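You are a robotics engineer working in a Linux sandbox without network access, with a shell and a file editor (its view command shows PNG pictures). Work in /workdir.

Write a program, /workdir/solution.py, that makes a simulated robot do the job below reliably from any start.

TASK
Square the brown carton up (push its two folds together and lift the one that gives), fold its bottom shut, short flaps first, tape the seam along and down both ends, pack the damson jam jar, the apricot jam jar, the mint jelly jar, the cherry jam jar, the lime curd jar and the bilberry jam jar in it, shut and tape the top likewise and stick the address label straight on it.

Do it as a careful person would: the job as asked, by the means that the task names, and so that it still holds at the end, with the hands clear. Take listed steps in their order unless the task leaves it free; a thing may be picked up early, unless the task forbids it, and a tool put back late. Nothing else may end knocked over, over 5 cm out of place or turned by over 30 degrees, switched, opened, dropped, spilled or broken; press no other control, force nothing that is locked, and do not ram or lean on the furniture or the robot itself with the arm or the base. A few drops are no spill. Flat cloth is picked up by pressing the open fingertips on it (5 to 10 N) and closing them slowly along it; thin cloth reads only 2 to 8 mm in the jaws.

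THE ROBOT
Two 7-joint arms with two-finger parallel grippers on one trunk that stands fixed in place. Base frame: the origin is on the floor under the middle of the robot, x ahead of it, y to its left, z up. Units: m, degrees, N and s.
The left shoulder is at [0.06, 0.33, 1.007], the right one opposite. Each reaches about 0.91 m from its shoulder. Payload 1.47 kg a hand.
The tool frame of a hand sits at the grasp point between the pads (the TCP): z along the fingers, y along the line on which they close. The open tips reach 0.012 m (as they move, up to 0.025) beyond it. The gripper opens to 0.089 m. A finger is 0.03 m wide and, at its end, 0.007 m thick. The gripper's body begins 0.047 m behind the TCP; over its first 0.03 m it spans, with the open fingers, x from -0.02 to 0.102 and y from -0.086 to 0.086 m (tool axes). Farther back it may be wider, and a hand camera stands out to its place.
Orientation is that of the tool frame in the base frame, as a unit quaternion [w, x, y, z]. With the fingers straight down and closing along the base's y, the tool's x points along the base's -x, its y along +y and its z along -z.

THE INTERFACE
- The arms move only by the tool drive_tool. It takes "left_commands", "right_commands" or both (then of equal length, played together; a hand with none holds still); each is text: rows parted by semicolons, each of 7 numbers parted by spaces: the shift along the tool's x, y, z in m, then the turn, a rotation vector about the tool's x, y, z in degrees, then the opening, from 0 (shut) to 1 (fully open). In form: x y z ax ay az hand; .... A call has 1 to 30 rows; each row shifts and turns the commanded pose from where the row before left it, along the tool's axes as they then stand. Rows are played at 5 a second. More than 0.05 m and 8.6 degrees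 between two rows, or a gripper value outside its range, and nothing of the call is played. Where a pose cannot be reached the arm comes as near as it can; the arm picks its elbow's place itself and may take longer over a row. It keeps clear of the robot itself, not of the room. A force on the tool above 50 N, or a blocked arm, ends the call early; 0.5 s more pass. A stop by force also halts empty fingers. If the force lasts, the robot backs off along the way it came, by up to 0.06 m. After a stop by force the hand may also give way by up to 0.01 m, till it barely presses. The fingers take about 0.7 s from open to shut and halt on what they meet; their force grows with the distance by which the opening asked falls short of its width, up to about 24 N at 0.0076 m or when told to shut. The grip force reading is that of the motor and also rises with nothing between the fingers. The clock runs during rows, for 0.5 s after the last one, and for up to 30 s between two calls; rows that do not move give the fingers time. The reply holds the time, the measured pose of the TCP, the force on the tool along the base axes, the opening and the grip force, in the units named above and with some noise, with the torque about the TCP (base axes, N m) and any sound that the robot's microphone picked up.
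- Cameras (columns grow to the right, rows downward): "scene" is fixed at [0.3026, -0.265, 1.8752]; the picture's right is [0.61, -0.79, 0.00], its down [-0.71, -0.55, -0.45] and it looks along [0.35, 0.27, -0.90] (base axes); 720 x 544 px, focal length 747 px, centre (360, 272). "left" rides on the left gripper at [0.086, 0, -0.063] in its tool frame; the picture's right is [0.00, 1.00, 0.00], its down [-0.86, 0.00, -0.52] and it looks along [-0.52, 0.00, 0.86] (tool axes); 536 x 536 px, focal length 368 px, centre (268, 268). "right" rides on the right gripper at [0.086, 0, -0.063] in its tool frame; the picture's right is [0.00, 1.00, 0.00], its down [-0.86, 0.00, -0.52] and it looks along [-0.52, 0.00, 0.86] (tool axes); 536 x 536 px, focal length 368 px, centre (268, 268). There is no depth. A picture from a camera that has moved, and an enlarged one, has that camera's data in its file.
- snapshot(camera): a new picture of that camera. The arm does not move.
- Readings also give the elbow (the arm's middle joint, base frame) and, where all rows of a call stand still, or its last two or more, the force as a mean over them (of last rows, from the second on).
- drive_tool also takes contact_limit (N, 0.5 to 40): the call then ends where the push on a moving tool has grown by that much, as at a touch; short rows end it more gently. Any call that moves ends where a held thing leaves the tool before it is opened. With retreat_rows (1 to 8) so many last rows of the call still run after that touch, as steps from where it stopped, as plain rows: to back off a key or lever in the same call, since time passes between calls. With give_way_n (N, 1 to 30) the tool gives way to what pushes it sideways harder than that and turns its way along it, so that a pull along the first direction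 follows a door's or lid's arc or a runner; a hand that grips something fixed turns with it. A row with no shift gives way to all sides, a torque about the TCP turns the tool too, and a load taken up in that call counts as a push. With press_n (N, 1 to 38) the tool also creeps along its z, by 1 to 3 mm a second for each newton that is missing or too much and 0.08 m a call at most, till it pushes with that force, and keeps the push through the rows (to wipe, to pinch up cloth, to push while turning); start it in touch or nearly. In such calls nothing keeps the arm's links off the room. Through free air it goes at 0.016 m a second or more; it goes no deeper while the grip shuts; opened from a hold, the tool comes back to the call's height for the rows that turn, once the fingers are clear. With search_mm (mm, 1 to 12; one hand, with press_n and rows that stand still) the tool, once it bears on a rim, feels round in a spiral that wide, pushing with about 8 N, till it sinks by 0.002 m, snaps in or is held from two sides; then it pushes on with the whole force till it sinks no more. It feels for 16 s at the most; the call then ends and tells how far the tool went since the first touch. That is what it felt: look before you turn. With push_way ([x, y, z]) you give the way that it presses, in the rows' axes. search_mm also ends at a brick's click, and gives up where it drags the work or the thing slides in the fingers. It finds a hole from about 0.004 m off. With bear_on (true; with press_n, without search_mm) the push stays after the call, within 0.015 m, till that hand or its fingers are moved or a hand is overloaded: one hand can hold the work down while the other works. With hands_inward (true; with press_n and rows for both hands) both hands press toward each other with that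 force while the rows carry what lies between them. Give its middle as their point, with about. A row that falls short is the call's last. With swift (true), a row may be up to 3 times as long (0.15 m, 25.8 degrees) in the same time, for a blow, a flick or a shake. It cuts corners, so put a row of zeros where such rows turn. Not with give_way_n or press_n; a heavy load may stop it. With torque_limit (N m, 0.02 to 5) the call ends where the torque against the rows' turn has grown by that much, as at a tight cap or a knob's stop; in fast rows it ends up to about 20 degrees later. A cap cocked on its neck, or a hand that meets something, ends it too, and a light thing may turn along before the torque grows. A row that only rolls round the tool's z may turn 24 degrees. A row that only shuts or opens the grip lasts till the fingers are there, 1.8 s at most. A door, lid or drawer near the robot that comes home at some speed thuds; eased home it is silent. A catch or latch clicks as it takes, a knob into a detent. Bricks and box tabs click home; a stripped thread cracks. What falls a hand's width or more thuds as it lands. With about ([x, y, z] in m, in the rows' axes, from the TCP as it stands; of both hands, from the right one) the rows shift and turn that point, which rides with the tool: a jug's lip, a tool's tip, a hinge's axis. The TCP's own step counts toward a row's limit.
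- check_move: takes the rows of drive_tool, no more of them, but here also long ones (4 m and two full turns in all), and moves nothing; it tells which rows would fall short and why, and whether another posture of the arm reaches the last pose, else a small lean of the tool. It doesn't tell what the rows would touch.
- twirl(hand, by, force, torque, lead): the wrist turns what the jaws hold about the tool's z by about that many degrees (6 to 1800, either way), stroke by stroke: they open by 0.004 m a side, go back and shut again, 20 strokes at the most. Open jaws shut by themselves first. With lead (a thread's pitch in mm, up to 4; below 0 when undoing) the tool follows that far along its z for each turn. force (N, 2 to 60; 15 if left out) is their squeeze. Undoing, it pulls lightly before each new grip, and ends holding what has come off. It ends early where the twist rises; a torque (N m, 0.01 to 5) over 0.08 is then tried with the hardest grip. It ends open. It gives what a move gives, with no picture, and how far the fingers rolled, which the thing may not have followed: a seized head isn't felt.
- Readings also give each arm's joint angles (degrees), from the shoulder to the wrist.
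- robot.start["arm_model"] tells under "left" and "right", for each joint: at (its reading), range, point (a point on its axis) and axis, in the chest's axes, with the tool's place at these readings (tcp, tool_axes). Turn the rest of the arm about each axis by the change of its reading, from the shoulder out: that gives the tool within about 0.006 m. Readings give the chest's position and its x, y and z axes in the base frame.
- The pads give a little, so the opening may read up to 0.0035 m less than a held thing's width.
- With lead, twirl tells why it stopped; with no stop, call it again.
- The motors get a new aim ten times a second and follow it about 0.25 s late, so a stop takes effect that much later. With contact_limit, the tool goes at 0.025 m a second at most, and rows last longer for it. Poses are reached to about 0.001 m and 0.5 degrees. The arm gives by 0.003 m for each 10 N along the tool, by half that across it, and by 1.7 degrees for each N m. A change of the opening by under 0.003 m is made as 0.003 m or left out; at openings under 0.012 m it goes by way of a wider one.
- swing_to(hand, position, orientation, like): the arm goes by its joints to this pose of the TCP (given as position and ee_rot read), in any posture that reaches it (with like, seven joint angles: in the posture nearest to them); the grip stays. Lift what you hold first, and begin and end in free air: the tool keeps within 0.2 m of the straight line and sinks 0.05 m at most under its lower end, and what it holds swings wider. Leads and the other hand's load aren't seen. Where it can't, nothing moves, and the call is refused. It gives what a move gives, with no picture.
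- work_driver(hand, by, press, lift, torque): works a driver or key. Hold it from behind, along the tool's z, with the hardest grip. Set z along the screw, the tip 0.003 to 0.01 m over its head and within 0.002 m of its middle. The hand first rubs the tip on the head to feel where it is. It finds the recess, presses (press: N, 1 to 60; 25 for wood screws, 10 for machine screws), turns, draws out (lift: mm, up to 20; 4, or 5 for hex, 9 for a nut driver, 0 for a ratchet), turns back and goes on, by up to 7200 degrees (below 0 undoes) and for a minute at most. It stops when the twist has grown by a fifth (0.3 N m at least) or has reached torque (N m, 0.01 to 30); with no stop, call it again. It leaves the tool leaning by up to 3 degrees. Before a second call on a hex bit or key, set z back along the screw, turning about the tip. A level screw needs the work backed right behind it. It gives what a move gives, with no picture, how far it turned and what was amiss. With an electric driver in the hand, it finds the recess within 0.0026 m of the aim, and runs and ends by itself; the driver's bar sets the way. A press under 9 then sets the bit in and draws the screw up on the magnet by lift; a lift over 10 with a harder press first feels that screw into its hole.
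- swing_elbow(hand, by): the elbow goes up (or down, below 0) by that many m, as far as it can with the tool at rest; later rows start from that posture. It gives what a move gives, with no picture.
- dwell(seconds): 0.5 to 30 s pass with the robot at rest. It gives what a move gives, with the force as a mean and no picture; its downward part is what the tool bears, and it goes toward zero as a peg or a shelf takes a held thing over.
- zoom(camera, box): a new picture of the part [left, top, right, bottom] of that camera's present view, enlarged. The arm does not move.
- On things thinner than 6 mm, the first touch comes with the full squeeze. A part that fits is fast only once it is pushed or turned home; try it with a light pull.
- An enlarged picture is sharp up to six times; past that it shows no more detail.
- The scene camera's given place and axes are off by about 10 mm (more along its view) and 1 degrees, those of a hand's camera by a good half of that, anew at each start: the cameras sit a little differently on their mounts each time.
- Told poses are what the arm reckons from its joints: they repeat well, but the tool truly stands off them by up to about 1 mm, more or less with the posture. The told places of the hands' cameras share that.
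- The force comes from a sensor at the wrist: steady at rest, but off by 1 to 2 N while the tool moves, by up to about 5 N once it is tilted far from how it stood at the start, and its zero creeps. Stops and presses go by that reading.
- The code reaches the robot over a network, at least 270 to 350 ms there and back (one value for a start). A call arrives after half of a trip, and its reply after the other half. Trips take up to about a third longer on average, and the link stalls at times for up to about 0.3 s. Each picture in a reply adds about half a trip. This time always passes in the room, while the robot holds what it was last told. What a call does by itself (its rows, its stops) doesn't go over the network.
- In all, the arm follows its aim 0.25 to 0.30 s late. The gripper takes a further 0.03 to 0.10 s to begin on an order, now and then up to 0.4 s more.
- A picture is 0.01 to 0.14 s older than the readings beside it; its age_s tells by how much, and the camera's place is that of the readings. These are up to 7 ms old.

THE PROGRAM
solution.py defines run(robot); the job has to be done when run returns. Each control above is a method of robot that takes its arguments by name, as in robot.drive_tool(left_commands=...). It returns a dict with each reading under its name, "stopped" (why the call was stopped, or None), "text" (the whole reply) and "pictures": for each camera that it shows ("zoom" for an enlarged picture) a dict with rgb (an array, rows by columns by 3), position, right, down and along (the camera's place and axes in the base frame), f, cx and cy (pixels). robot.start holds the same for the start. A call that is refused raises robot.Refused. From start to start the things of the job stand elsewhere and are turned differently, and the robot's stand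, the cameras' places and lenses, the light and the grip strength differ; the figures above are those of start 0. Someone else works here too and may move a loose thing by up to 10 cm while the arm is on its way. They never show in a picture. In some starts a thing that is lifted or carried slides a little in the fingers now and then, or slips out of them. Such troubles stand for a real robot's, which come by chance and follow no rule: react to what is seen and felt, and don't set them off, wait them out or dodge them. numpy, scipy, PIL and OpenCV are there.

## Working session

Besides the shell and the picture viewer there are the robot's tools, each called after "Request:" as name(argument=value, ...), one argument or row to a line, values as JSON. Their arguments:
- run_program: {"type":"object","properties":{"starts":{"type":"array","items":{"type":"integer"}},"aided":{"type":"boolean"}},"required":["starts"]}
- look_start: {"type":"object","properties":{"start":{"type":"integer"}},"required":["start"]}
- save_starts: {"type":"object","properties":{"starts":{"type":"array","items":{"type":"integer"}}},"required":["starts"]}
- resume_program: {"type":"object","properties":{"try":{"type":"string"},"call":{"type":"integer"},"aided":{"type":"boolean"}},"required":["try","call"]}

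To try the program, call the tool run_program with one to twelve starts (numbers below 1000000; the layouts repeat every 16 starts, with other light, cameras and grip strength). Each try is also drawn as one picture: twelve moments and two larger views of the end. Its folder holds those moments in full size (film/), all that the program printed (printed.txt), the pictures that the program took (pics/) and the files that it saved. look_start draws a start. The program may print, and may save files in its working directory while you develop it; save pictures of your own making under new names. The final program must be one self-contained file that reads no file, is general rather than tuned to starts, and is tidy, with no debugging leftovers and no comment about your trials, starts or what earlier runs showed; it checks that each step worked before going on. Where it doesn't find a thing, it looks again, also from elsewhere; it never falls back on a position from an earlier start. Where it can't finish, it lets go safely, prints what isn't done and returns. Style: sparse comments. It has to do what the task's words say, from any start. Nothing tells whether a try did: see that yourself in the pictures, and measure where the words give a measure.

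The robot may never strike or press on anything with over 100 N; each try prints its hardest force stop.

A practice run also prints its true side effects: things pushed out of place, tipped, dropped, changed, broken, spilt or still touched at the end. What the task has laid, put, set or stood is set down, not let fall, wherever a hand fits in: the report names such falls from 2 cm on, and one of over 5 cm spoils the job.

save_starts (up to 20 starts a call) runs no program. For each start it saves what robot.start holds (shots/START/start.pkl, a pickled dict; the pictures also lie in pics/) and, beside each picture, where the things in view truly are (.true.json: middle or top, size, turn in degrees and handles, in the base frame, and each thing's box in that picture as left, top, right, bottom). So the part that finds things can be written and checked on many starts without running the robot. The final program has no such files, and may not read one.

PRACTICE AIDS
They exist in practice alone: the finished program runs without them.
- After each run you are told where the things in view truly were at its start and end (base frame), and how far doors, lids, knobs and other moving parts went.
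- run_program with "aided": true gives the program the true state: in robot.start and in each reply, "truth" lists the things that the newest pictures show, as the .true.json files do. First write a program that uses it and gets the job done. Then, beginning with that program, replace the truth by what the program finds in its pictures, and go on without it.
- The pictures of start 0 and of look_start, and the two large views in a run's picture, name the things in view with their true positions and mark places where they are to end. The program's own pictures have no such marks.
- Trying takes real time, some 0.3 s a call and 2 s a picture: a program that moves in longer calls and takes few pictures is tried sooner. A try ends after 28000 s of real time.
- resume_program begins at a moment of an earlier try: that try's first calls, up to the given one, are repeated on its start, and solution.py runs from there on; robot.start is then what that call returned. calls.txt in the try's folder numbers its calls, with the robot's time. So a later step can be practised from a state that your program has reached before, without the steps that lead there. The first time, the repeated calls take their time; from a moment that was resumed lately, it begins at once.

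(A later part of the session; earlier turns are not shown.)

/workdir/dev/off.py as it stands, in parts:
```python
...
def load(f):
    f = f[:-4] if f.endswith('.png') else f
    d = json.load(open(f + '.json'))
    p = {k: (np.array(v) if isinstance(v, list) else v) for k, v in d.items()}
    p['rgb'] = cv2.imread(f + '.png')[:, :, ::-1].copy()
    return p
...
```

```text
truly, at the end (base frame, m): brown carton middle [0.529, -0.071, 0.792], turned 165.0 degrees; address label middle [0.549, 0.054, 0.845], turned -104.0 degrees; label feeder middle [0.558, 0.356, 0.777], turned -90.0 degrees; brown carton right top flap middle [0.478, 0.031, 0.839], turned to 89.8 degrees (shut 90.0, open 0.0); brown carton back top flap middle [0.568, 0.053, 0.843], turned to 90.0 degrees (shut 90.0, open 0.0); brown carton front top flap middle [0.54, -0.029, 0.843], turned to 90.0 degrees (shut 90.0, open 0.0); brown carton back wall middle [0.579, 0.095, 0.792], turned to 88.2 degrees (shut 90.0, open 0.0); red tape gun middle [0.632, -0.433, 0.769], turned 0.0 degrees; brown carton right wall middle [0.436, 0.044, 0.792], turned to 91.8 degrees (shut 90.0, open 0.0)
truly, parts that move: brown carton back bottom flap turns from 90 (shut) to 0 (open) degrees: 0 at the start, -32.6 to 90.3 on the way, 90 at the end; brown carton right bottom flap turns from 90 (shut) to 0 (open) degrees: -0 at the start, -0 to 95.2 on the way, 89.7 at the end; brown carton back wall turns from 90 (shut) to 0 (open) degrees: 178 at the start, 45 to 178 on the way, 88.2 at the end; brown carton left bottom flap turns from 90 (shut) to 0 (open) degrees: 0 at the start, 0 to 95.6 on the way, 89.7 at the end; brown carton front bottom flap turns from 90 (shut) to 0 (open) degrees: 0 at the start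, -34.1 to 90.3 on the way, 90 at the end; brown carton back top flap turns from 90 (shut) to 0 (open) degrees: 0 at the start, -33.4 to 90.3 on the way, 90 at the end; brown carton left wall turns from 90 (shut) to 0 (open) degrees: 2 at the start, 2 to 109.4 on the way, 91.8 at the end; brown carton right wall turns from 90 (shut) to 0 (open) degrees: 2 at the start, 2 to 135 on the way, 91.8 at the end
The carton is packed, taped and labelled.

start 123: the program ran to its end; ended at 990 s after 386 calls; force stops 0; side effects: none; picture: runs/059_start123/film.png
truly, at the start (base frame, m): brown carton middle [0.579, 0.151, 0.742], turned -79.0 degrees; damson jam jar middle [0.482, 0.353, 0.772], turned 134.0 degrees; brown carton inside top [0.535, 0.142, 0.828], turned -79.0 degrees; apricot jam jar middle [0.813, 0.154, 0.772], turned 55.0 degrees; mint jelly jar middle [0.773, 0.297, 0.772], turned 29.0 degrees; cherry jam jar middle [0.471, -0.196, 0.772], turned 80.0 degrees; lime curd jar middle [0.692, -0.223, 0.772], turned -71.0 degrees; bilberry jam jar middle [0.772, -0.194, 0.772], turned -4.0 degrees; address label middle [0.619, 0.427, 0.816], turned -89.0 degrees; brown carton back bottom flap middle [0.52, -0.034, 0.752], turned to 0.0 degrees (shut 90.0, open 0.0); brown carton back wall middle [0.612, -0.015, 0.752], turned to 178.0 degrees (shut 90.0, open 0.0); red tape gun middle [0.628, -0.335, 0.769], turned 0.0 degrees; brown carton front bottom flap middle [0.487, 0.133, 0.742], turned to 0.0 degrees (shut 90.0, open 0.0); brown carton back top flap middle [0.704, 0.003, 0.752], turned to 0.0 degrees (shut 90.0, open 0.0); brown carton left bottom flap middle [0.484, 0.168, 0.749], turned to 0.0 degrees (shut 90.0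, open 0.0); brown carton left wall middle [0.572, 0.186, 0.749], turned to 2.0 degrees (shut 90.0, open 0.0)
truly, at the end (base frame, m): brown carton middle [0.529, -0.074, 0.792], turned 165.0 degrees; address label middle [0.546, 0.052, 0.845], turned -105.0 degrees; brown carton right top flap middle [0.477, 0.028, 0.839], turned to 89.8 degrees (shut 90.0, open 0.0); brown carton back top flap middle [0.566, 0.051, 0.843], turned to 90.0 degrees (shut 90.0, open 0.0); label feeder middle [0.645, 0.427, 0.777], turned -89.0 degrees; brown carton front top flap middle [0.54, -0.033, 0.843], turned to 90.1 degrees (shut 90.0, open 0.0); red tape gun middle [0.633, -0.335, 0.769], turned 0.0 degrees; brown carton back wall middle [0.577, 0.093, 0.792], turned to 88.7 degrees (shut 90.0, open 0.0); brown carton right wall middle [0.435, 0.04, 0.792], turned to 91.3 degrees (shut 90.0, open 0.0)
truly, parts that move: brown carton back bottom flap turns from 90 (shut) to 0 (open) degrees: 0 at the start, -33.5 to 90.3 on the way, 90 at the end; brown carton back wall turns from 90 (shut) to 0 (open) degrees: 178 at the start, 45.4 to 178 on the way, 88.7 at the end; brown carton front bottom flap turns from 90 (shut) to 0 (open) degrees: 0 at the start, -33.7 to 90.3 on the way, 90 at the end; brown carton back top flap turns from 90 (shut) to 0 (open) degrees: 0 at the start, -33 to 90.3 on the way, 90 at the end; brown carton left bottom flap turns from 90 (shut) to 0 (open) degrees: 0 at the start, 0 to 96.6 on the way, 89.7 at the end; brown carton left wall turns from 90 (shut) to 0 (open) degrees: 2 at the start, 2 to 109.7 on the way, 91.3 at the end; brown carton left top flap turns from 90 (shut) to 0 (open) degrees: 0 at the start, -0.6 to 94.8 on the way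, 89.8 at the end; brown carton front top flap turns from 90 (shut) to 0 (open) degrees: 0 at the start, -32.5 to 90.3 on the way, 90.1 at the end
The carton is packed, taped and labelled.

start 124: the program ran to its end; ended at 801 s after 370 calls; force stops 0; side effects: none; picture: runs/059_start124/film.png
truly, at the start (base frame, m): damson jam jar middle [0.608, 0.275, 0.772], turned -130.0 degrees; brown carton inside top [0.621, 0.073, 0.828], turned -89.0 degrees; apricot jam jar middle [0.443, 0.223, 0.772], turned 60.0 degrees; mint jelly jar middle [0.73, 0.318, 0.772], turned -174.0 degrees; cherry jam jar middle [0.529, -0.245, 0.772], turned 107.0 degrees; lime curd jar middle [0.609, -0.259, 0.772], turned -66.0 degrees; bilberry jam jar middle [0.759, -0.239, 0.772], turned 138.0 degrees; address label middle [0.56, 0.422, 0.816], turned -74.0 degrees; brown carton back bottom flap middle [0.573, -0.098, 0.752], turned to 0.0 degrees (shut 90.0, open 0.0); brown carton back wall middle [0.667, -0.097, 0.752], turned to 178.0 degrees (shut 90.0, open 0.0); brown carton front bottom flap middle [0.571, 0.072, 0.742], turned to 0.0 degrees (shut 90.0, open 0.0); brown carton left bottom flap middle [0.575, 0.107, 0.749], turned to 0.0 degrees (shut 90.0, open 0.0); brown carton back top flap middle [0.761, -0.095, 0.752], turned to 0.0 degrees (shut 90.0, open 0.0); brown carton left wall middle [0.665, 0.108, 0.749], turned to 2.0 degrees (shut 90.0, open 0.0); red tape gun middle [0.628, -0.385, 0.769], turned 0.0 degrees; label feeder middle [0.585, 0.429, 0.777], turned -74.0 degrees
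truly, at the end (base frame, m): brown carton middle [0.545, -0.071, 0.876], turned -12.0 degrees; damson jam jar middle [0.621, 0.297, 0.772], turned -158.0 degrees; brown carton inside top [0.563, 0.014, 0.921], turned -12.0 degrees; apricot jam jar middle [0.503, 0.272, 0.772], turned 93.0 degrees; mint jelly jar middle [0.73, 0.318, 0.772], turned -174.0 degrees; cherry jam jar middle [0.552, -0.261, 0.772], turned 105.0 degrees; lime curd jar middle [0.456, -0.309, 0.772], turned -70.0 degrees; bilberry jam jar middle [0.671, -0.512, 0.772], turned 114.0 degrees; address label middle [0.56, 0.422, 0.816], turned -74.0 degrees; brown carton back bottom flap middle [0.569, 0.07, 0.957], turned to 45.3 degrees (shut 90.0, open 0.0); brown carton front bottom flap middle [0.552, -0.038, 0.954], turned to 51.4 degrees (shut 90.0, open 0.0); brown carton left bottom flap middle [0.483, 0.032, 0.924], turned to 88.6 degrees (shut 90.0, open 0.0); brown carton back wall middle [0.575, 0.1, 0.876], turned to 88.2 degrees (shut 90.0, open 0.0); brown carton left wall middle [0.441, 0.039, 0.876], turned to 91.8 degrees (shut 90.0, open 0.0); label feeder middle [0.585, 0.429, 0.777], turned -74.0 degrees; red tape gun middle [0.624, -0.39, 0.769], turned 1.0 degrees
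truly, parts that move: brown carton back bottom flap turns from 90 (shut) to 0 (open) degrees: 0 at the start, -32.9 to 90.1 on the way, 45.3 at the end; brown carton back wall turns from 90 (shut) to 0 (open) degrees: 178 at the start, 45 to 178 on the way, 88.2 at the end; brown carton front bottom flap turns from 90 (shut) to 0 (open) degrees: 0 at the start, -33.5 to 90.1 on the way, 51.4 at the end; brown carton left bottom flap turns from 90 (shut) to 0 (open) degrees: 0 at the start, 0 to 96.3 on the way, 88.6 at the end; brown carton back top flap turns from 90 (shut) to 0 (open) degrees: 0 at the start, 0 to 0.7 on the way, -0 at the end; brown carton left wall turns from 90 (shut) to 0 (open) degrees: 2 at the start, 2 to 110.2 on the way, 91.8 at the end; brown carton left top flap turns from 90 (shut) to 0 (open) degrees: 0 at the start, -0.1 to 0 on the way, -0.1 at the end; brown carton front top flap turns from 90 (shut) to 0 (open) degrees: 0 at the start, 0 to 1.2 on the way, 1.2 at the end
At 140 s: something is in the way of a jar.
At 427 s: the tape gun has slid in the fingers.
At 502 s: the tape gun has slid in the fingers.
At 574 s: the tape gun has slid in the fingers.
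At 647 s: the tape gun has slid in the fingers.
At 724 s: the tape gun has slid in the fingers.
At 795 s: the tape gun has slid in the fingers.
Stopped, as it did not work out in 6 attempts. Not done: tape the bottom, turn the carton over, pack the damson jam jar, pack the apricot jam jar, pack the mint jelly jar, pack the cherry jam jar, pack the lime curd jar, pack the bilberry jam jar, shut the top, tape the top, stick the label on.

start 125: the program ran to its end; ended at 992 s after 389 calls; force stops 0; side effects: none; picture: runs/059_start125/film.png
truly, at the start (base frame, m): brown carton middle [0.57, 0.071, 0.742], turned -103.0 degrees; damson jam jar middle [0.462, 0.268, 0.772], turned -76.0 degrees; brown carton inside top [0.527, 0.081, 0.828], turned -103.0 degrees; apricot jam jar middle [0.466, 0.367, 0.772], turned 3.0 degrees; mint jelly jar middle [0.599, 0.276, 0.772], turned 33.0 degrees; cherry jam jar middle [0.434, -0.227, 0.772], turned -77.0 degrees; lime curd jar middle [0.552, -0.25, 0.772], turned -89.0 degrees; bilberry jam jar middle [0.695, -0.234, 0.772], turned -123.0 degrees; address label middle [0.654, 0.401, 0.816], turned -65.0 degrees; brown carton back bottom flap middle [0.44, -0.073, 0.752], turned to 0.0 degrees (shut 90.0, open 0.0); brown carton back wall middle [0.532, -0.094, 0.752], turned to 178.0 degrees (shut 90.0, open 0.0); brown carton back top flap middle [0.623, -0.116, 0.752], turned to 0.0 degrees (shut 90.0, open 0.0); brown carton left bottom flap middle [0.491, 0.126, 0.749], turned to 0.0 degrees (shut 90.0, open 0.0); brown carton front bottom flap middle [0.479, 0.093, 0.742], turned to 0.0 degrees (shut 90.0, open 0.0); red tape gun middle [0.578, -0.385, 0.769], turned 0.0 degrees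; brown carton left wall middle [0.578, 0.105, 0.749], turned to 2.0 degrees (shut 90.0, open 0.0)
truly, at the end (base frame, m): brown carton middle [0.526, -0.073, 0.792], turned 164.0 degrees; address label middle [0.545, 0.052, 0.845], turned -106.0 degrees; red tape gun middle [0.58, -0.386, 0.769], turned -1.0 degrees; brown carton right top flap middle [0.475, 0.031, 0.839], turned to 89.8 degrees (shut 90.0, open 0.0); brown carton back top flap middle [0.565, 0.051, 0.843], turned to 90.1 degrees (shut 90.0, open 0.0); brown carton front top flap middle [0.537, -0.031, 0.843], turned to 90.1 degrees (shut 90.0, open 0.0); brown carton back wall middle [0.577, 0.093, 0.792], turned to 88.7 degrees (shut 90.0, open 0.0); brown carton right wall middle [0.434, 0.043, 0.792], turned to 91.3 degrees (shut 90.0, open 0.0); label feeder middle [0.678, 0.412, 0.777], turned -65.0 degrees
truly, parts that move: brown carton back bottom flap turns from 90 (shut) to 0 (open) degrees: 0 at the start, -32.4 to 90.3 on the way, 90 at the end; brown carton back wall turns from 90 (shut) to 0 (open) degrees: 178 at the start, 45.3 to 178 on the way, 88.7 at the end; brown carton back top flap turns from 90 (shut) to 0 (open) degrees: 0 at the start, -33.6 to 90.3 on the way, 90.1 at the end; brown carton left bottom flap turns from 90 (shut) to 0 (open) degrees: 0 at the start, 0 to 94.8 on the way, 89.7 at the end; brown carton front bottom flap turns from 90 (shut) to 0 (open) degrees: 0 at the start, -33.6 to 90.3 on the way, 90 at the end; brown carton left wall turns from 90 (shut) to 0 (open) degrees: 2 at the start, 2 to 108.6 on the way, 91.3 at the end; brown carton front top flap turns from 90 (shut) to 0 (open) degrees: 0 at the start, -33.1 to 90.3 on the way,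 90.1 at the end; brown carton left top flap turns from 90 (shut) to 0 (open) degrees: 0 at the start, 0 to 95 on the way, 89.8 at the end
The carton is packed, taped and labelled.

start 126: the program ran to its end; ended at 1088 s after 425 calls; force stops 0; side effects: none; picture: runs/059_start126/film.png
truly, at the start (base frame, m): brown carton middle [0.655, 0.035, 0.742], turned -90.0 degrees; damson jam jar middle [0.528, 0.241, 0.772], turned 87.0 degrees; brown carton inside top [0.61, 0.035, 0.828], turned -90.0 degrees; apricot jam jar middle [0.599, 0.222, 0.772], turned -2.0 degrees; mint jelly jar middle [0.785, 0.188, 0.772], turned 79.0 degrees; cherry jam jar middle [0.505, -0.293, 0.772], turned -119.0 degrees; lime curd jar middle [0.726, -0.298, 0.772], turned 7.0 degrees; bilberry jam jar middle [0.837, -0.241, 0.772], turned -175.0 degrees; address label middle [0.68, 0.335, 0.816], turned -90.0 degrees; brown carton back bottom flap middle [0.561, -0.135, 0.752], turned to 0.0 degrees (shut 90.0, open 0.0); brown carton back wall middle [0.655, -0.135, 0.752], turned to 178.0 degrees (shut 90.0, open 0.0); brown carton front bottom flap middle [0.561, 0.035, 0.742], turned to 0.0 degrees (shut 90.0, open 0.0); brown carton left bottom flap middle [0.565, 0.07, 0.749], turned to 0.0 degrees (shut 90.0, open 0.0); brown carton left wall middle [0.655, 0.07, 0.749], turned to 2.0 degrees (shut 90.0, open 0.0); brown carton back top flap middle [0.749, -0.135, 0.752], turned to 0.0 degrees (shut 90.0, open 0.0); label feeder middle [0.706, 0.335, 0.777], turned -90.0 degrees
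truly, at the end (base frame, m): brown carton middle [0.572, -0.072, 0.792], turned 165.0 degrees; address label middle [0.591, 0.054, 0.845], turned -106.0 degrees; brown carton right top flap middle [0.521, 0.03, 0.839], turned to 89.8 degrees (shut 90.0, open 0.0); brown carton back top flap middle [0.611, 0.053, 0.843], turned to 90.0 degrees (shut 90.0, open 0.0); brown carton front top flap middle [0.583, -0.03, 0.843], turned to 90.1 degrees (shut 90.0, open 0.0); brown carton right wall middle [0.48, 0.043, 0.792], turned to 91.8 degrees (shut 90.0, open 0.0); label feeder middle [0.706, 0.335, 0.777], turned -90.0 degrees
truly, parts that move: brown carton back bottom flap turns from 90 (shut) to 0 (open) degrees: 0 at the start, -33.6 to 90.3 on the way, 90 at the end; brown carton back wall turns from 90 (shut) to 0 (open) degrees: 178 at the start, 45.5 to 178 on the way, 88.2 at the end; brown carton front bottom flap turns from 90 (shut) to 0 (open) degrees: 0 at the start, -33.5 to 90.3 on the way, 90 at the end; brown carton left bottom flap turns from 90 (shut) to 0 (open) degrees: 0 at the start, 0 to 95.8 on the way, 89.7 at the end; brown carton left wall turns from 90 (shut) to 0 (open) degrees: 2 at the start, 2 to 110 on the way, 91.8 at the end; brown carton back top flap turns from 90 (shut) to 0 (open) degrees: 0 at the start, -32.9 to 90.3 on the way, 90 at the end; brown carton right bottom flap turns from 90 (shut) to 0 (open) degrees: -0 at the start, -0 to 95.8 on the way, 89.7 at the end; brown carton right wall turns from 90 (shut) to 0 (open) degrees: 2 at the start, 2 to 134.5 on the way, 91.8 at the end
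At 686 s: the right hand missed its grip.
The carton is packed, taped and labelled.

start 127: the program ran to its end; ended at 1069 s after 449 calls; force stops 0; side effects: none; picture: runs/059_start127/film.png
truly, at the start (base frame, m): brown carton middle [0.552, -0.015, 0.742], turned -77.0 degrees; damson jam jar middle [0.462, 0.17, 0.772], turned 173.0 degrees; brown carton inside top [0.508, -0.025, 0.828], turned -77.0 degrees; apricot jam jar middle [0.43, 0.307, 0.772], turned -110.0 degrees; mint jelly jar middle [0.575, 0.191, 0.772], turned 106.0 degrees; cherry jam jar middle [0.477, -0.378, 0.772], turned -1.0 degrees; lime curd jar middle [0.599, -0.358, 0.772], turned -30.0 degrees; bilberry jam jar middle [0.761, -0.145, 0.772], turned -76.0 degrees; address label middle [0.701, 0.287, 0.816], turned -127.0 degrees; brown carton back bottom flap middle [0.499, -0.202, 0.752], turned to 0.0 degrees (shut 90.0, open 0.0); brown carton front bottom flap middle [0.46, -0.036, 0.742], turned to 0.0 degrees (shut 90.0, open 0.0); brown carton left bottom flap middle [0.456, -0.001, 0.749], turned to 0.0 degrees (shut 90.0, open 0.0); brown carton left wall middle [0.544, 0.019, 0.749], turned to 2.0 degrees (shut 90.0, open 0.0); brown carton back wall middle [0.59, -0.181, 0.752], turned to 178.0 degrees (shut 90.0, open 0.0)
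truly, at the end (base frame, m): brown carton middle [0.533, -0.077, 0.792], turned 166.0 degrees; address label middle [0.549, 0.05, 0.845], turned -105.0 degrees; brown carton right top flap middle [0.479, 0.025, 0.839], turned to 89.8 degrees (shut 90.0, open 0.0); brown carton back top flap middle [0.567, 0.049, 0.843], turned to 90.1 degrees (shut 90.0, open 0.0); brown carton front top flap middle [0.544, -0.035, 0.843], turned to 90.1 degrees (shut 90.0, open 0.0); red tape gun middle [0.579, -0.482, 0.769], turned 0.0 degrees; brown carton back wall middle [0.578, 0.091, 0.792], turned to 89.3 degrees (shut 90.0, open 0.0); brown carton right wall middle [0.437, 0.036, 0.792], turned to 90.7 degrees (shut 90.0, open 0.0)
truly, parts that move: brown carton back bottom flap turns from 90 (shut) to 0 (open) degrees: 0 at the start, -32.5 to 90.3 on the way, 90 at the end; brown carton front bottom flap turns from 90 (shut) to 0 (open) degrees: 0 at the start, -33.9 to 90.3 on the way, 90 at the end; brown carton left bottom flap turns from 90 (shut) to 0 (open) degrees: 0 at the start, 0 to 95.8 on the way, 89.7 at the end; brown carton left wall turns from 90 (shut) to 0 (open) degrees: 2 at the start, 2 to 110.1 on the way, 90.7 at the end; brown carton back wall turns from 90 (shut) to 0 (open) degrees: 178 at the start, 45.8 to 178 on the way, 89.3 at the end; brown carton back top flap turns from 90 (shut) to 0 (open) degrees: 0 at the start, -34 to 90.3 on the way, 90.1 at the end; brown carton front top flap turns from 90 (shut) to 0 (open) degrees: 0 at the start, -33 to 90.3 on the way, 90.1 at the end; brown carton right bottom flap turns from 90 (shut) to 0 (open) degrees: -0 at the start, -0 to 94.6 on the way, 89.7 at the end
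At 355 s: the tape gun has slid in the fingers.
At 430 s: the tape gun has slid in the fingers.
The carton is packed, taped and labelled.
```

```bash
cd /workdir; ls runs/059_start120; ls runs/059_start120/pics | wc -l; awk '$0 ~ /./' runs/059_start120/calls.txt | cut -c1-150 | sed -n 105,150p; cat dev/sheet.py
```

```text
calls.txt
film
film.png
pics
printed.txt
solution.py
198
105 266.7 s drive_tool
106 267.8 s drive_tool
107 272.9 s drive_tool
108 276.7 s drive_tool
109 279.5 s drive_tool
110 283.0 s drive_tool
111 283.3 s snapshot
112 283.8 s snapshot
113 290.0 s drive_tool
114 291.7 s swing_to
115 293.3 s swing_to
116 295.6 s drive_tool
117 296.0 s snapshot
118 298.3 s drive_tool
119 300.9 s drive_tool
120 303.2 s drive_tool
121 303.5 s snapshot
122 305.4 s drive_tool
123 308.8 s drive_tool
124 309.2 s snapshot
125 310.4 s drive_tool
126 314.3 s drive_tool
127 315.6 s drive_tool
128 318.1 s drive_tool
129 320.0 s drive_tool
130 322.2 s drive_tool
131 324.2 s drive_tool
132 326.3 s drive_tool
133 328.8 s drive_tool
134 333.2 s drive_tool
135 333.6 s snapshot
136 334.1 s snapshot
137 337.7 s drive_tool
138 338.1 s snapshot
139 338.6 s snapshot
140 342.2 s drive_tool
141 342.6 s snapshot
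142 343.1 s snapshot
143 346.7 s drive_tool
144 347.0 s snapshot
145 347.5 s snapshot
146 351.5 s drive_tool
147 355.6 s swing_to
148 359.3 s swing_to
149 364.9 s drive_tool
150 365.3 s snapshot
import sys, glob
from PIL import Image, ImageDraw
# usage: sheet.py out cols width files...
out, cols, w = sys.argv[1], int(sys.argv[2]), int(sys.argv[3])
fs = sys.argv[4:]
ims = [Image.open(f).convert('RGB') for f in fs]
ims = [i.resize((w, int(i.size[1] * w / i.size[0])), Image.LANCZOS) for i in ims]
h = max(i.size[1] for i in ims)
rows = (len(ims) + cols - 1) // cols
W = Image.new('RGB', (cols * w, rows * h))
for k, i in enumerate(ims):
    d = ImageDraw.Draw(i); d.rectangle([0, 0, 130, 12], fill='black'); d.text((2, 0), fs[k].split('/')[-1][:-4], fill='white')
    W.paste(i, ((k % cols) * w, (k // cols) * h))
W.save(out)
```

```bash
cd /workdir; ls runs/059_start120/pics | tr '\n' ' ' | cut -c1-2500; echo; cat runs/059_start120/pics/$(ls runs/059_start120/pics | grep json | head -1)
```

```text
000_left.json 000_left.png 000_right.json 000_right.png 000_scene.json 000_scene.png 006_left.json 006_left.png 007_right.json 007_right.png 009_left.json 009_left.png 010_right.json 010_right.png 013_left.json 013_left.png 014_right.json 014_right.png 017_left.json 017_left.png 018_right.json 018_right.png 025_left.json 025_left.png 029_right.json 029_right.png 033_right.json 033_right.png 048_left.json 048_left.png 064_left.json 064_left.png 065_right.json 065_right.png 067_left.json 067_left.png 068_right.json 068_right.png 071_left.json 071_left.png 072_right.json 072_right.png 075_left.json 075_left.png 076_right.json 076_right.png 095_left.json 095_left.png 096_right.json 096_right.png 112_left.json 112_left.png 113_right.json 113_right.png 128_left.json 128_left.png 129_right.json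 129_right.png 143_left.json 143_left.png 144_right.json 144_right.png 149_right.json 149_right.png 154_right.json 154_right.png 157_right.json 157_right.png 170_left.json 170_left.png 171_right.json 171_right.png 173_left.json 173_left.png 174_right.json 174_right.png 176_left.json 176_left.png 177_right.json 177_right.png 179_left.json 179_left.png 180_right.json 180_right.png 186_left.json 186_left.png 187_right.json 187_right.png 191_right.json 191_right.png 195_right.json 195_right.png 198_right.json 198_right.png 210_left.json 210_left.png 211_right.json 211_right.png 214_left.json 214_left.png 215_right.json 215_right.png 217_left.json 217_left.png 218_right.json 218_right.png 220_left.json 220_left.png 221_right.json 221_right.png 227_left.json 227_left.png 228_right.json 228_right.png 231_right.json 231_right.png 235_right.json 235_right.png 239_right.json 239_right.png 250_left.json 250_left.png 252_right.json 252_right.png 254_left.json 254_left.png 255_right.json 255_right.png 257_left.json 257_left.png 258_right.json 258_right.png 260_left.json 260_left.png 261_right.json 261_right.png 267_left.json 267_left.png 268_right.json 268_right.png 271_right.json 271_right.png 275_right.json 275_right.png 278_right.json 278_right.png 290_left.json 290_left.png 291_right.json 291_right.png 293_left.json 293_left.png 294_right.json 294_right.png 296_left.json 296_left.png 297_right.json 297_right.png 300_left.json 300_left.png 301_right.json 301_right.png 306_left.json 306_left.png 307_right.json 307_right.png 310_right.json 310_right.png 315_right.json 315_right.png 318_right.json 318_right.png 330_left.json 330_left.png 331_right.json 331_right.png 333_left.json 333_le

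{"position": [0.3032, 0.2491, 1.1437], "right": [0.0003, 1.0, -0.0006], "down": [0.8548, 0.0001, 0.5191], "along": [0.5191, -0.0007, -0.8548], "f": 368.4, "cx": 268.0, "cy": 268.0, "age_s": 0.041}
```

```bash
cd /workdir; P=runs/059_start120/pics; python3 dev/sheet.py tmp/s.png 4 450 $P/154_right.png $P/157_right.png $P/195_right.png $P/198_right.png $P/235_right.png $P/239_right.png $P/275_right.png $P/278_right.png; ls runs/059_start124/pics | grep png | tr '\n' ' ' | sed 's/.png//g; s/_right/R/g; s/_left/L/g'
```

```text
000L 000R 000_scene 004L 005R 008L 009R 011L 012R 015L 016R 023L 027R 032L 046R 060R 074R 088L 098L 099R 101L 102R 105L 106R 108L 109R 116L 130L 131R 133L 134R 137L 138R 140L 141R 159L 160R 174L 175R 187L 188R 201L 202R 208R 212R 215R 227L 228R 230L 231R 234L 235R 237L 238R 244L 245R 248R 252R 255R 267L 268R 270L 271R 274L 275R 277L 278R 283L 284R 288R 292R 295R 307L 308R 310L 311R 313L 314R 316L 317R 322L 323R 327R 331R 334R 346L 347R 349L 350R 352L 353R 355L 356R 362L 363R 366R 370R 373R 385L 386R 388L 389R 391L 392R 394L 395R 401L 402R 405R 409R 412R 
```

View /workdir/tmp/s.png

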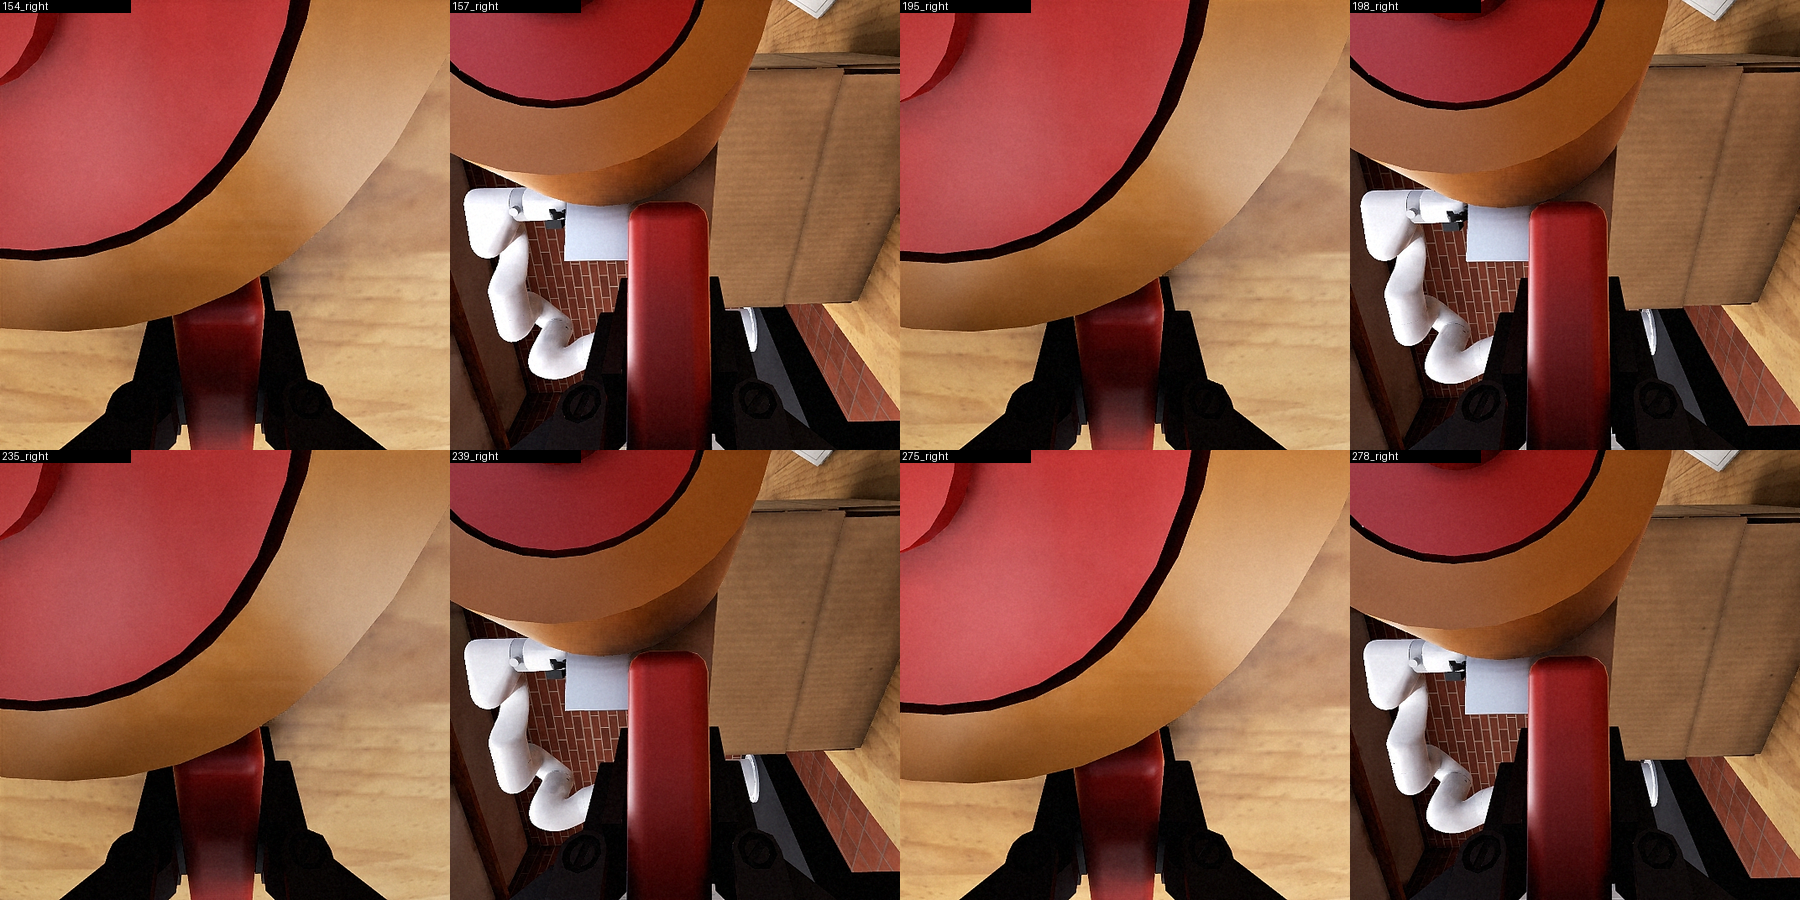

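```bash
cd /workdir; cat > dev/gunpics.py <<'E'
import sys,glob,json,numpy as np
from PIL import Image
# lists right-hand pictures with the gun in hand
out=[]
for d in sys.argv[1:]:
    fs=sorted(glob.glob(d+'/pics/*_right.json'))
    row=[]
    for f in fs:
        j=json.load(open(f))
        r=np.array(j['right'])
        im=np.asarray(Image.open(f[:-4]+'png').convert('RGB')).astype(float)
        p=im[400:500,250:290].mean((0,1))
        if p[0]>2.0*p[1] and p[0]>30:
            red=((im[:290,:320,0]>1.7*im[:290,:320,1])&(im[:290,:320,2]>0.8*im[:290,:320,1])).mean()
            row.append('%s%s:%.2f'%(f.split('/')[-1][:3],'h' if abs(r[2])<0.3 and j['position'][2]<0.9 else 'b',red))
    print(d.split('/')[-1],' '.join(row))
E
python3 dev/gunpics.py runs/059_start* runs/056_start* runs/052_start*; grep -n -A28 "def take_gun" dev/p2_job.v4 | tail -16
```

```text
059_start116 263b:0.87 546b:0.87
059_start117 177h:0.78 180b:0.29 217h:0.82 221b:0.76 397h:0.79 400b:0.76
059_start118 178h:0.85 358h:0.87 362b:0.84
059_start119 179h:0.78 182b:0.76 225h:0.83 228b:0.71 265h:0.79 268b:0.78 473h:0.78 476b:0.75
059_start120 154h:0.85 157b:0.32 195h:0.87 198b:0.33 235h:0.86 239b:0.33 275h:0.87 278b:0.33 315h:0.87 318b:0.33 354h:0.85 357b:0.32
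059_start121 242h:0.46 245b:0.46 287h:0.51 290b:0.51 464h:0.49 467b:0.49
059_start122 193h:0.80 196b:0.78 379h:0.74 382b:0.72
059_start123 191h:0.90 195b:0.88 372h:0.88 375b:0.88
059_start124 212h:0.57 215b:0.24 252h:0.64 292h:0.61 331h:0.58 334b:0.24 370h:0.62 373b:0.29 409h:0.60
059_start125 190h:0.77 194b:0.76 372h:0.78 375b:0.76
059_start126 190h:0.63 194b:0.62 410h:0.65 413b:0.63
059_start127 176h:0.80 179b:0.68 216h:0.85 220b:0.68 256h:0.82 259b:0.81 433h:0.84 436b:0.83
056_start108 180h:0.78 184b:0.72 213b:0.71 359h:0.81 362b:0.73 388b:0.73
056_start109 180h:0.97 184b:0.96 211b:0.96 359h:0.96 362b:0.94 389b:0.64
056_start110 182h:0.80 186b:0.80 215b:0.79 388h:0.75 391b:0.74 420b:0.74
056_start111 223h:0.72 226b:0.33 228b:0.33 265h:0.76 268b:0.74 298b:0.79 512h:0.75 516b:0.73 543b:0.74
056_start112 182h:0.84 185b:0.82 214b:0.86 453h:0.85 456b:0.84 484b:0.84
056_start113 010b:0.01 113b:0.01 137b:0.01 168b:0.01 191b:0.01 258h:0.85 262b:0.82 289b:0.83 434h:0.76 437b:0.75 463b:0.75
056_start114 183h:0.74 187b:0.74 218b:0.76 393h:0.83 396b:0.82 423b:0.83
056_start115 169h:0.76 173b:0.75 202b:0.77 350h:0.75 353b:0.74 382b:0.77
052_start100 226h:0.73 229b:0.73 258b:0.73 403h:0.74 406b:0.73 433b:0.74
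052_start101 170h:0.77 174b:0.75 204b:0.75 381h:0.74 384b:0.72 411b:0.73
052_start102 170b:0.77 198b:0.77 375h:0.69 406b:0.68
052_start103 169h:0.72 352h:0.75
052_start104 141h:0.85 145b:0.81 173b:0.80 322h:0.83 325b:0.80 353b:0.81
052_start105 182h:0.55 186b:0.54 192b:0.42 231h:0.59 234b:0.43 236b:0.43 272h:0.54 276b:0.54 306b:0.56
052_start106 210h:0.93 213b:0.91 241b:0.91 387h:0.88 390b:0.87 415b:0.88
052_start107 209h:0.70 445h:0.70 486h:0.75
644-        if arms.move('right', *goal, contact_limit=6):
645-            raise Snag('something is in the way of the tape gun')
646-        arms.grip('right', 0.022)
647-        view = self.view('right')
648-        gauge = hub_gauge(view, self.gun)
649-        rim = gauge(view)
650-        if np.ptp(np.sort(rim)[1:-1]) > 0.005:
651-            raise Snag('the tape gun is held in the wrong place')
652-        arms.go({'right': [moved(goal, 0.07 * Z)[:2], arms.within_reach('right', *moved(goal, 0.28 * Z)[:2])]}, step=0.02)
653-
654-        def check_seat():
655-            if np.sort(abs(gauge(self.view('right')) - rim))[-2] > 0.003:
656-                raise Snag('the tape gun has slid in the fingers')
657-        return check_seat
658-
659-    def tape(self):
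```

```bash
cd /workdir; awk '$2>200 && $2<285' runs/059_start116/calls.txt | tr '\n' ';'; ls runs/059_start116/film; ls runs/059_start116/pics | grep png | tr '\n' ' ' | sed 's/.png//g; s/_right/R/g; s/_left/L/g' | cut -c1-400
```

```text
90 200.2 s drive_tool;91 202.5 s drive_tool;92 206.1 s drive_tool;93 210.2 s swing_to;94 214.5 s swing_to;95 218.1 s drive_tool;96 218.5 s snapshot;97 219.1 s snapshot;98 223.6 s drive_tool;99 224.0 s snapshot;100 224.5 s snapshot;101 228.3 s drive_tool;102 228.7 s snapshot;103 229.2 s snapshot;104 233.1 s drive_tool;105 233.4 s snapshot;106 234.0 s snapshot;107 238.6 s drive_tool;108 240.5 s swing_to;109 242.6 s swing_to;110 249.1 s drive_tool;111 252.4 s drive_tool;112 254.3 s drive_tool;113 260.0 s drive_tool;114 262.0 s drive_tool;115 264.1 s drive_tool;116 268.4 s drive_tool;117 272.9 s drive_tool;118 273.3 s snapshot;119 273.8 s snapshot;120 278.2 s drive_tool;121 278.5 s snapshot;122 279.1 s snapshot;123 282.8 s drive_tool;124 283.1 s snapshot;125 283.7 s snapshot;00_0s.png
01_39s.png
02_95s.png
03_140s.png
04_228s.png
05_316s.png
06_499s.png
07_694s.png
08_854s.png
09_1002s.png
10_1237s.png
11_1417s.png
000L 000R 000_scene 006L 007R 009L 010R 013L 014R 017L 018R 025L 029R 033R 047R 062R 077L 091R 106L 123L 124R 126L 127R 130L 131R 133L 134R 149L 150R 152L 153R 156L 157R 159L 160R 166R 179L 180R 183L 184R 186L 187R 189L 190R 207L 208R 221L 222R 236L 237R 249L 250R 256R 260R 263R 268R 302L 303R 314L 315R 323L 324R 327L 338L 341L 352L 355R 368L 369R 371L 372R 374L 375R 377L 378R 383L 384R 387R 404L 
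```

```bash
cd /workdir; P=runs/059_start116; python3 dev/sheet.py tmp/s.png 4 450 $P/film/04_228s.png $P/film/05_316s.png $P/pics/126_left.png $P/pics/127_right.png $P/pics/130_left.png $P/pics/131_right.png $P/pics/156_left.png $P/pics/157_right.png $P/pics/179_left.png $P/pics/180_right.png $P/pics/186_left.png $P/pics/187_right.png;  awk '$2>259 && $2<400' runs/059_start116/calls.txt | sed 's/ s drive_tool/d/; s/ s snapshot/S/; s/ s swing_to/W/' | tr '\n' ';'
```

```text
113 260.0d;114 262.0d;115 264.1d;116 268.4d;117 272.9d;118 273.3S;119 273.8S;120 278.2d;121 278.5S;122 279.1S;123 282.8d;124 283.1S;125 283.7S;126 287.4d;127 287.7S;128 288.3S;129 292.9d;130 297.2W;131 299.2W;132 305.0d;133 305.4S;134 306.9d;135 310.1d;136 312.4d;137 314.2d;138 315.8d;139 317.2d;140 319.8d;141 321.7d;142 323.1d;143 326.2d;144 330.0d;145 330.3S;146 330.9S;147 334.7d;148 335.1S;149 335.6S;150 339.3d;151 339.7S;152 340.2S;153 344.8d;154 345.3S;155 345.8S;156 350.4d;157 355.4W;158 360.1W;159 366.3d;160 369.6d;161 371.5d;162 378.5d;163 381.0d;164 384.9d;165 386.6d;166 389.8d;167 395.5d;
```

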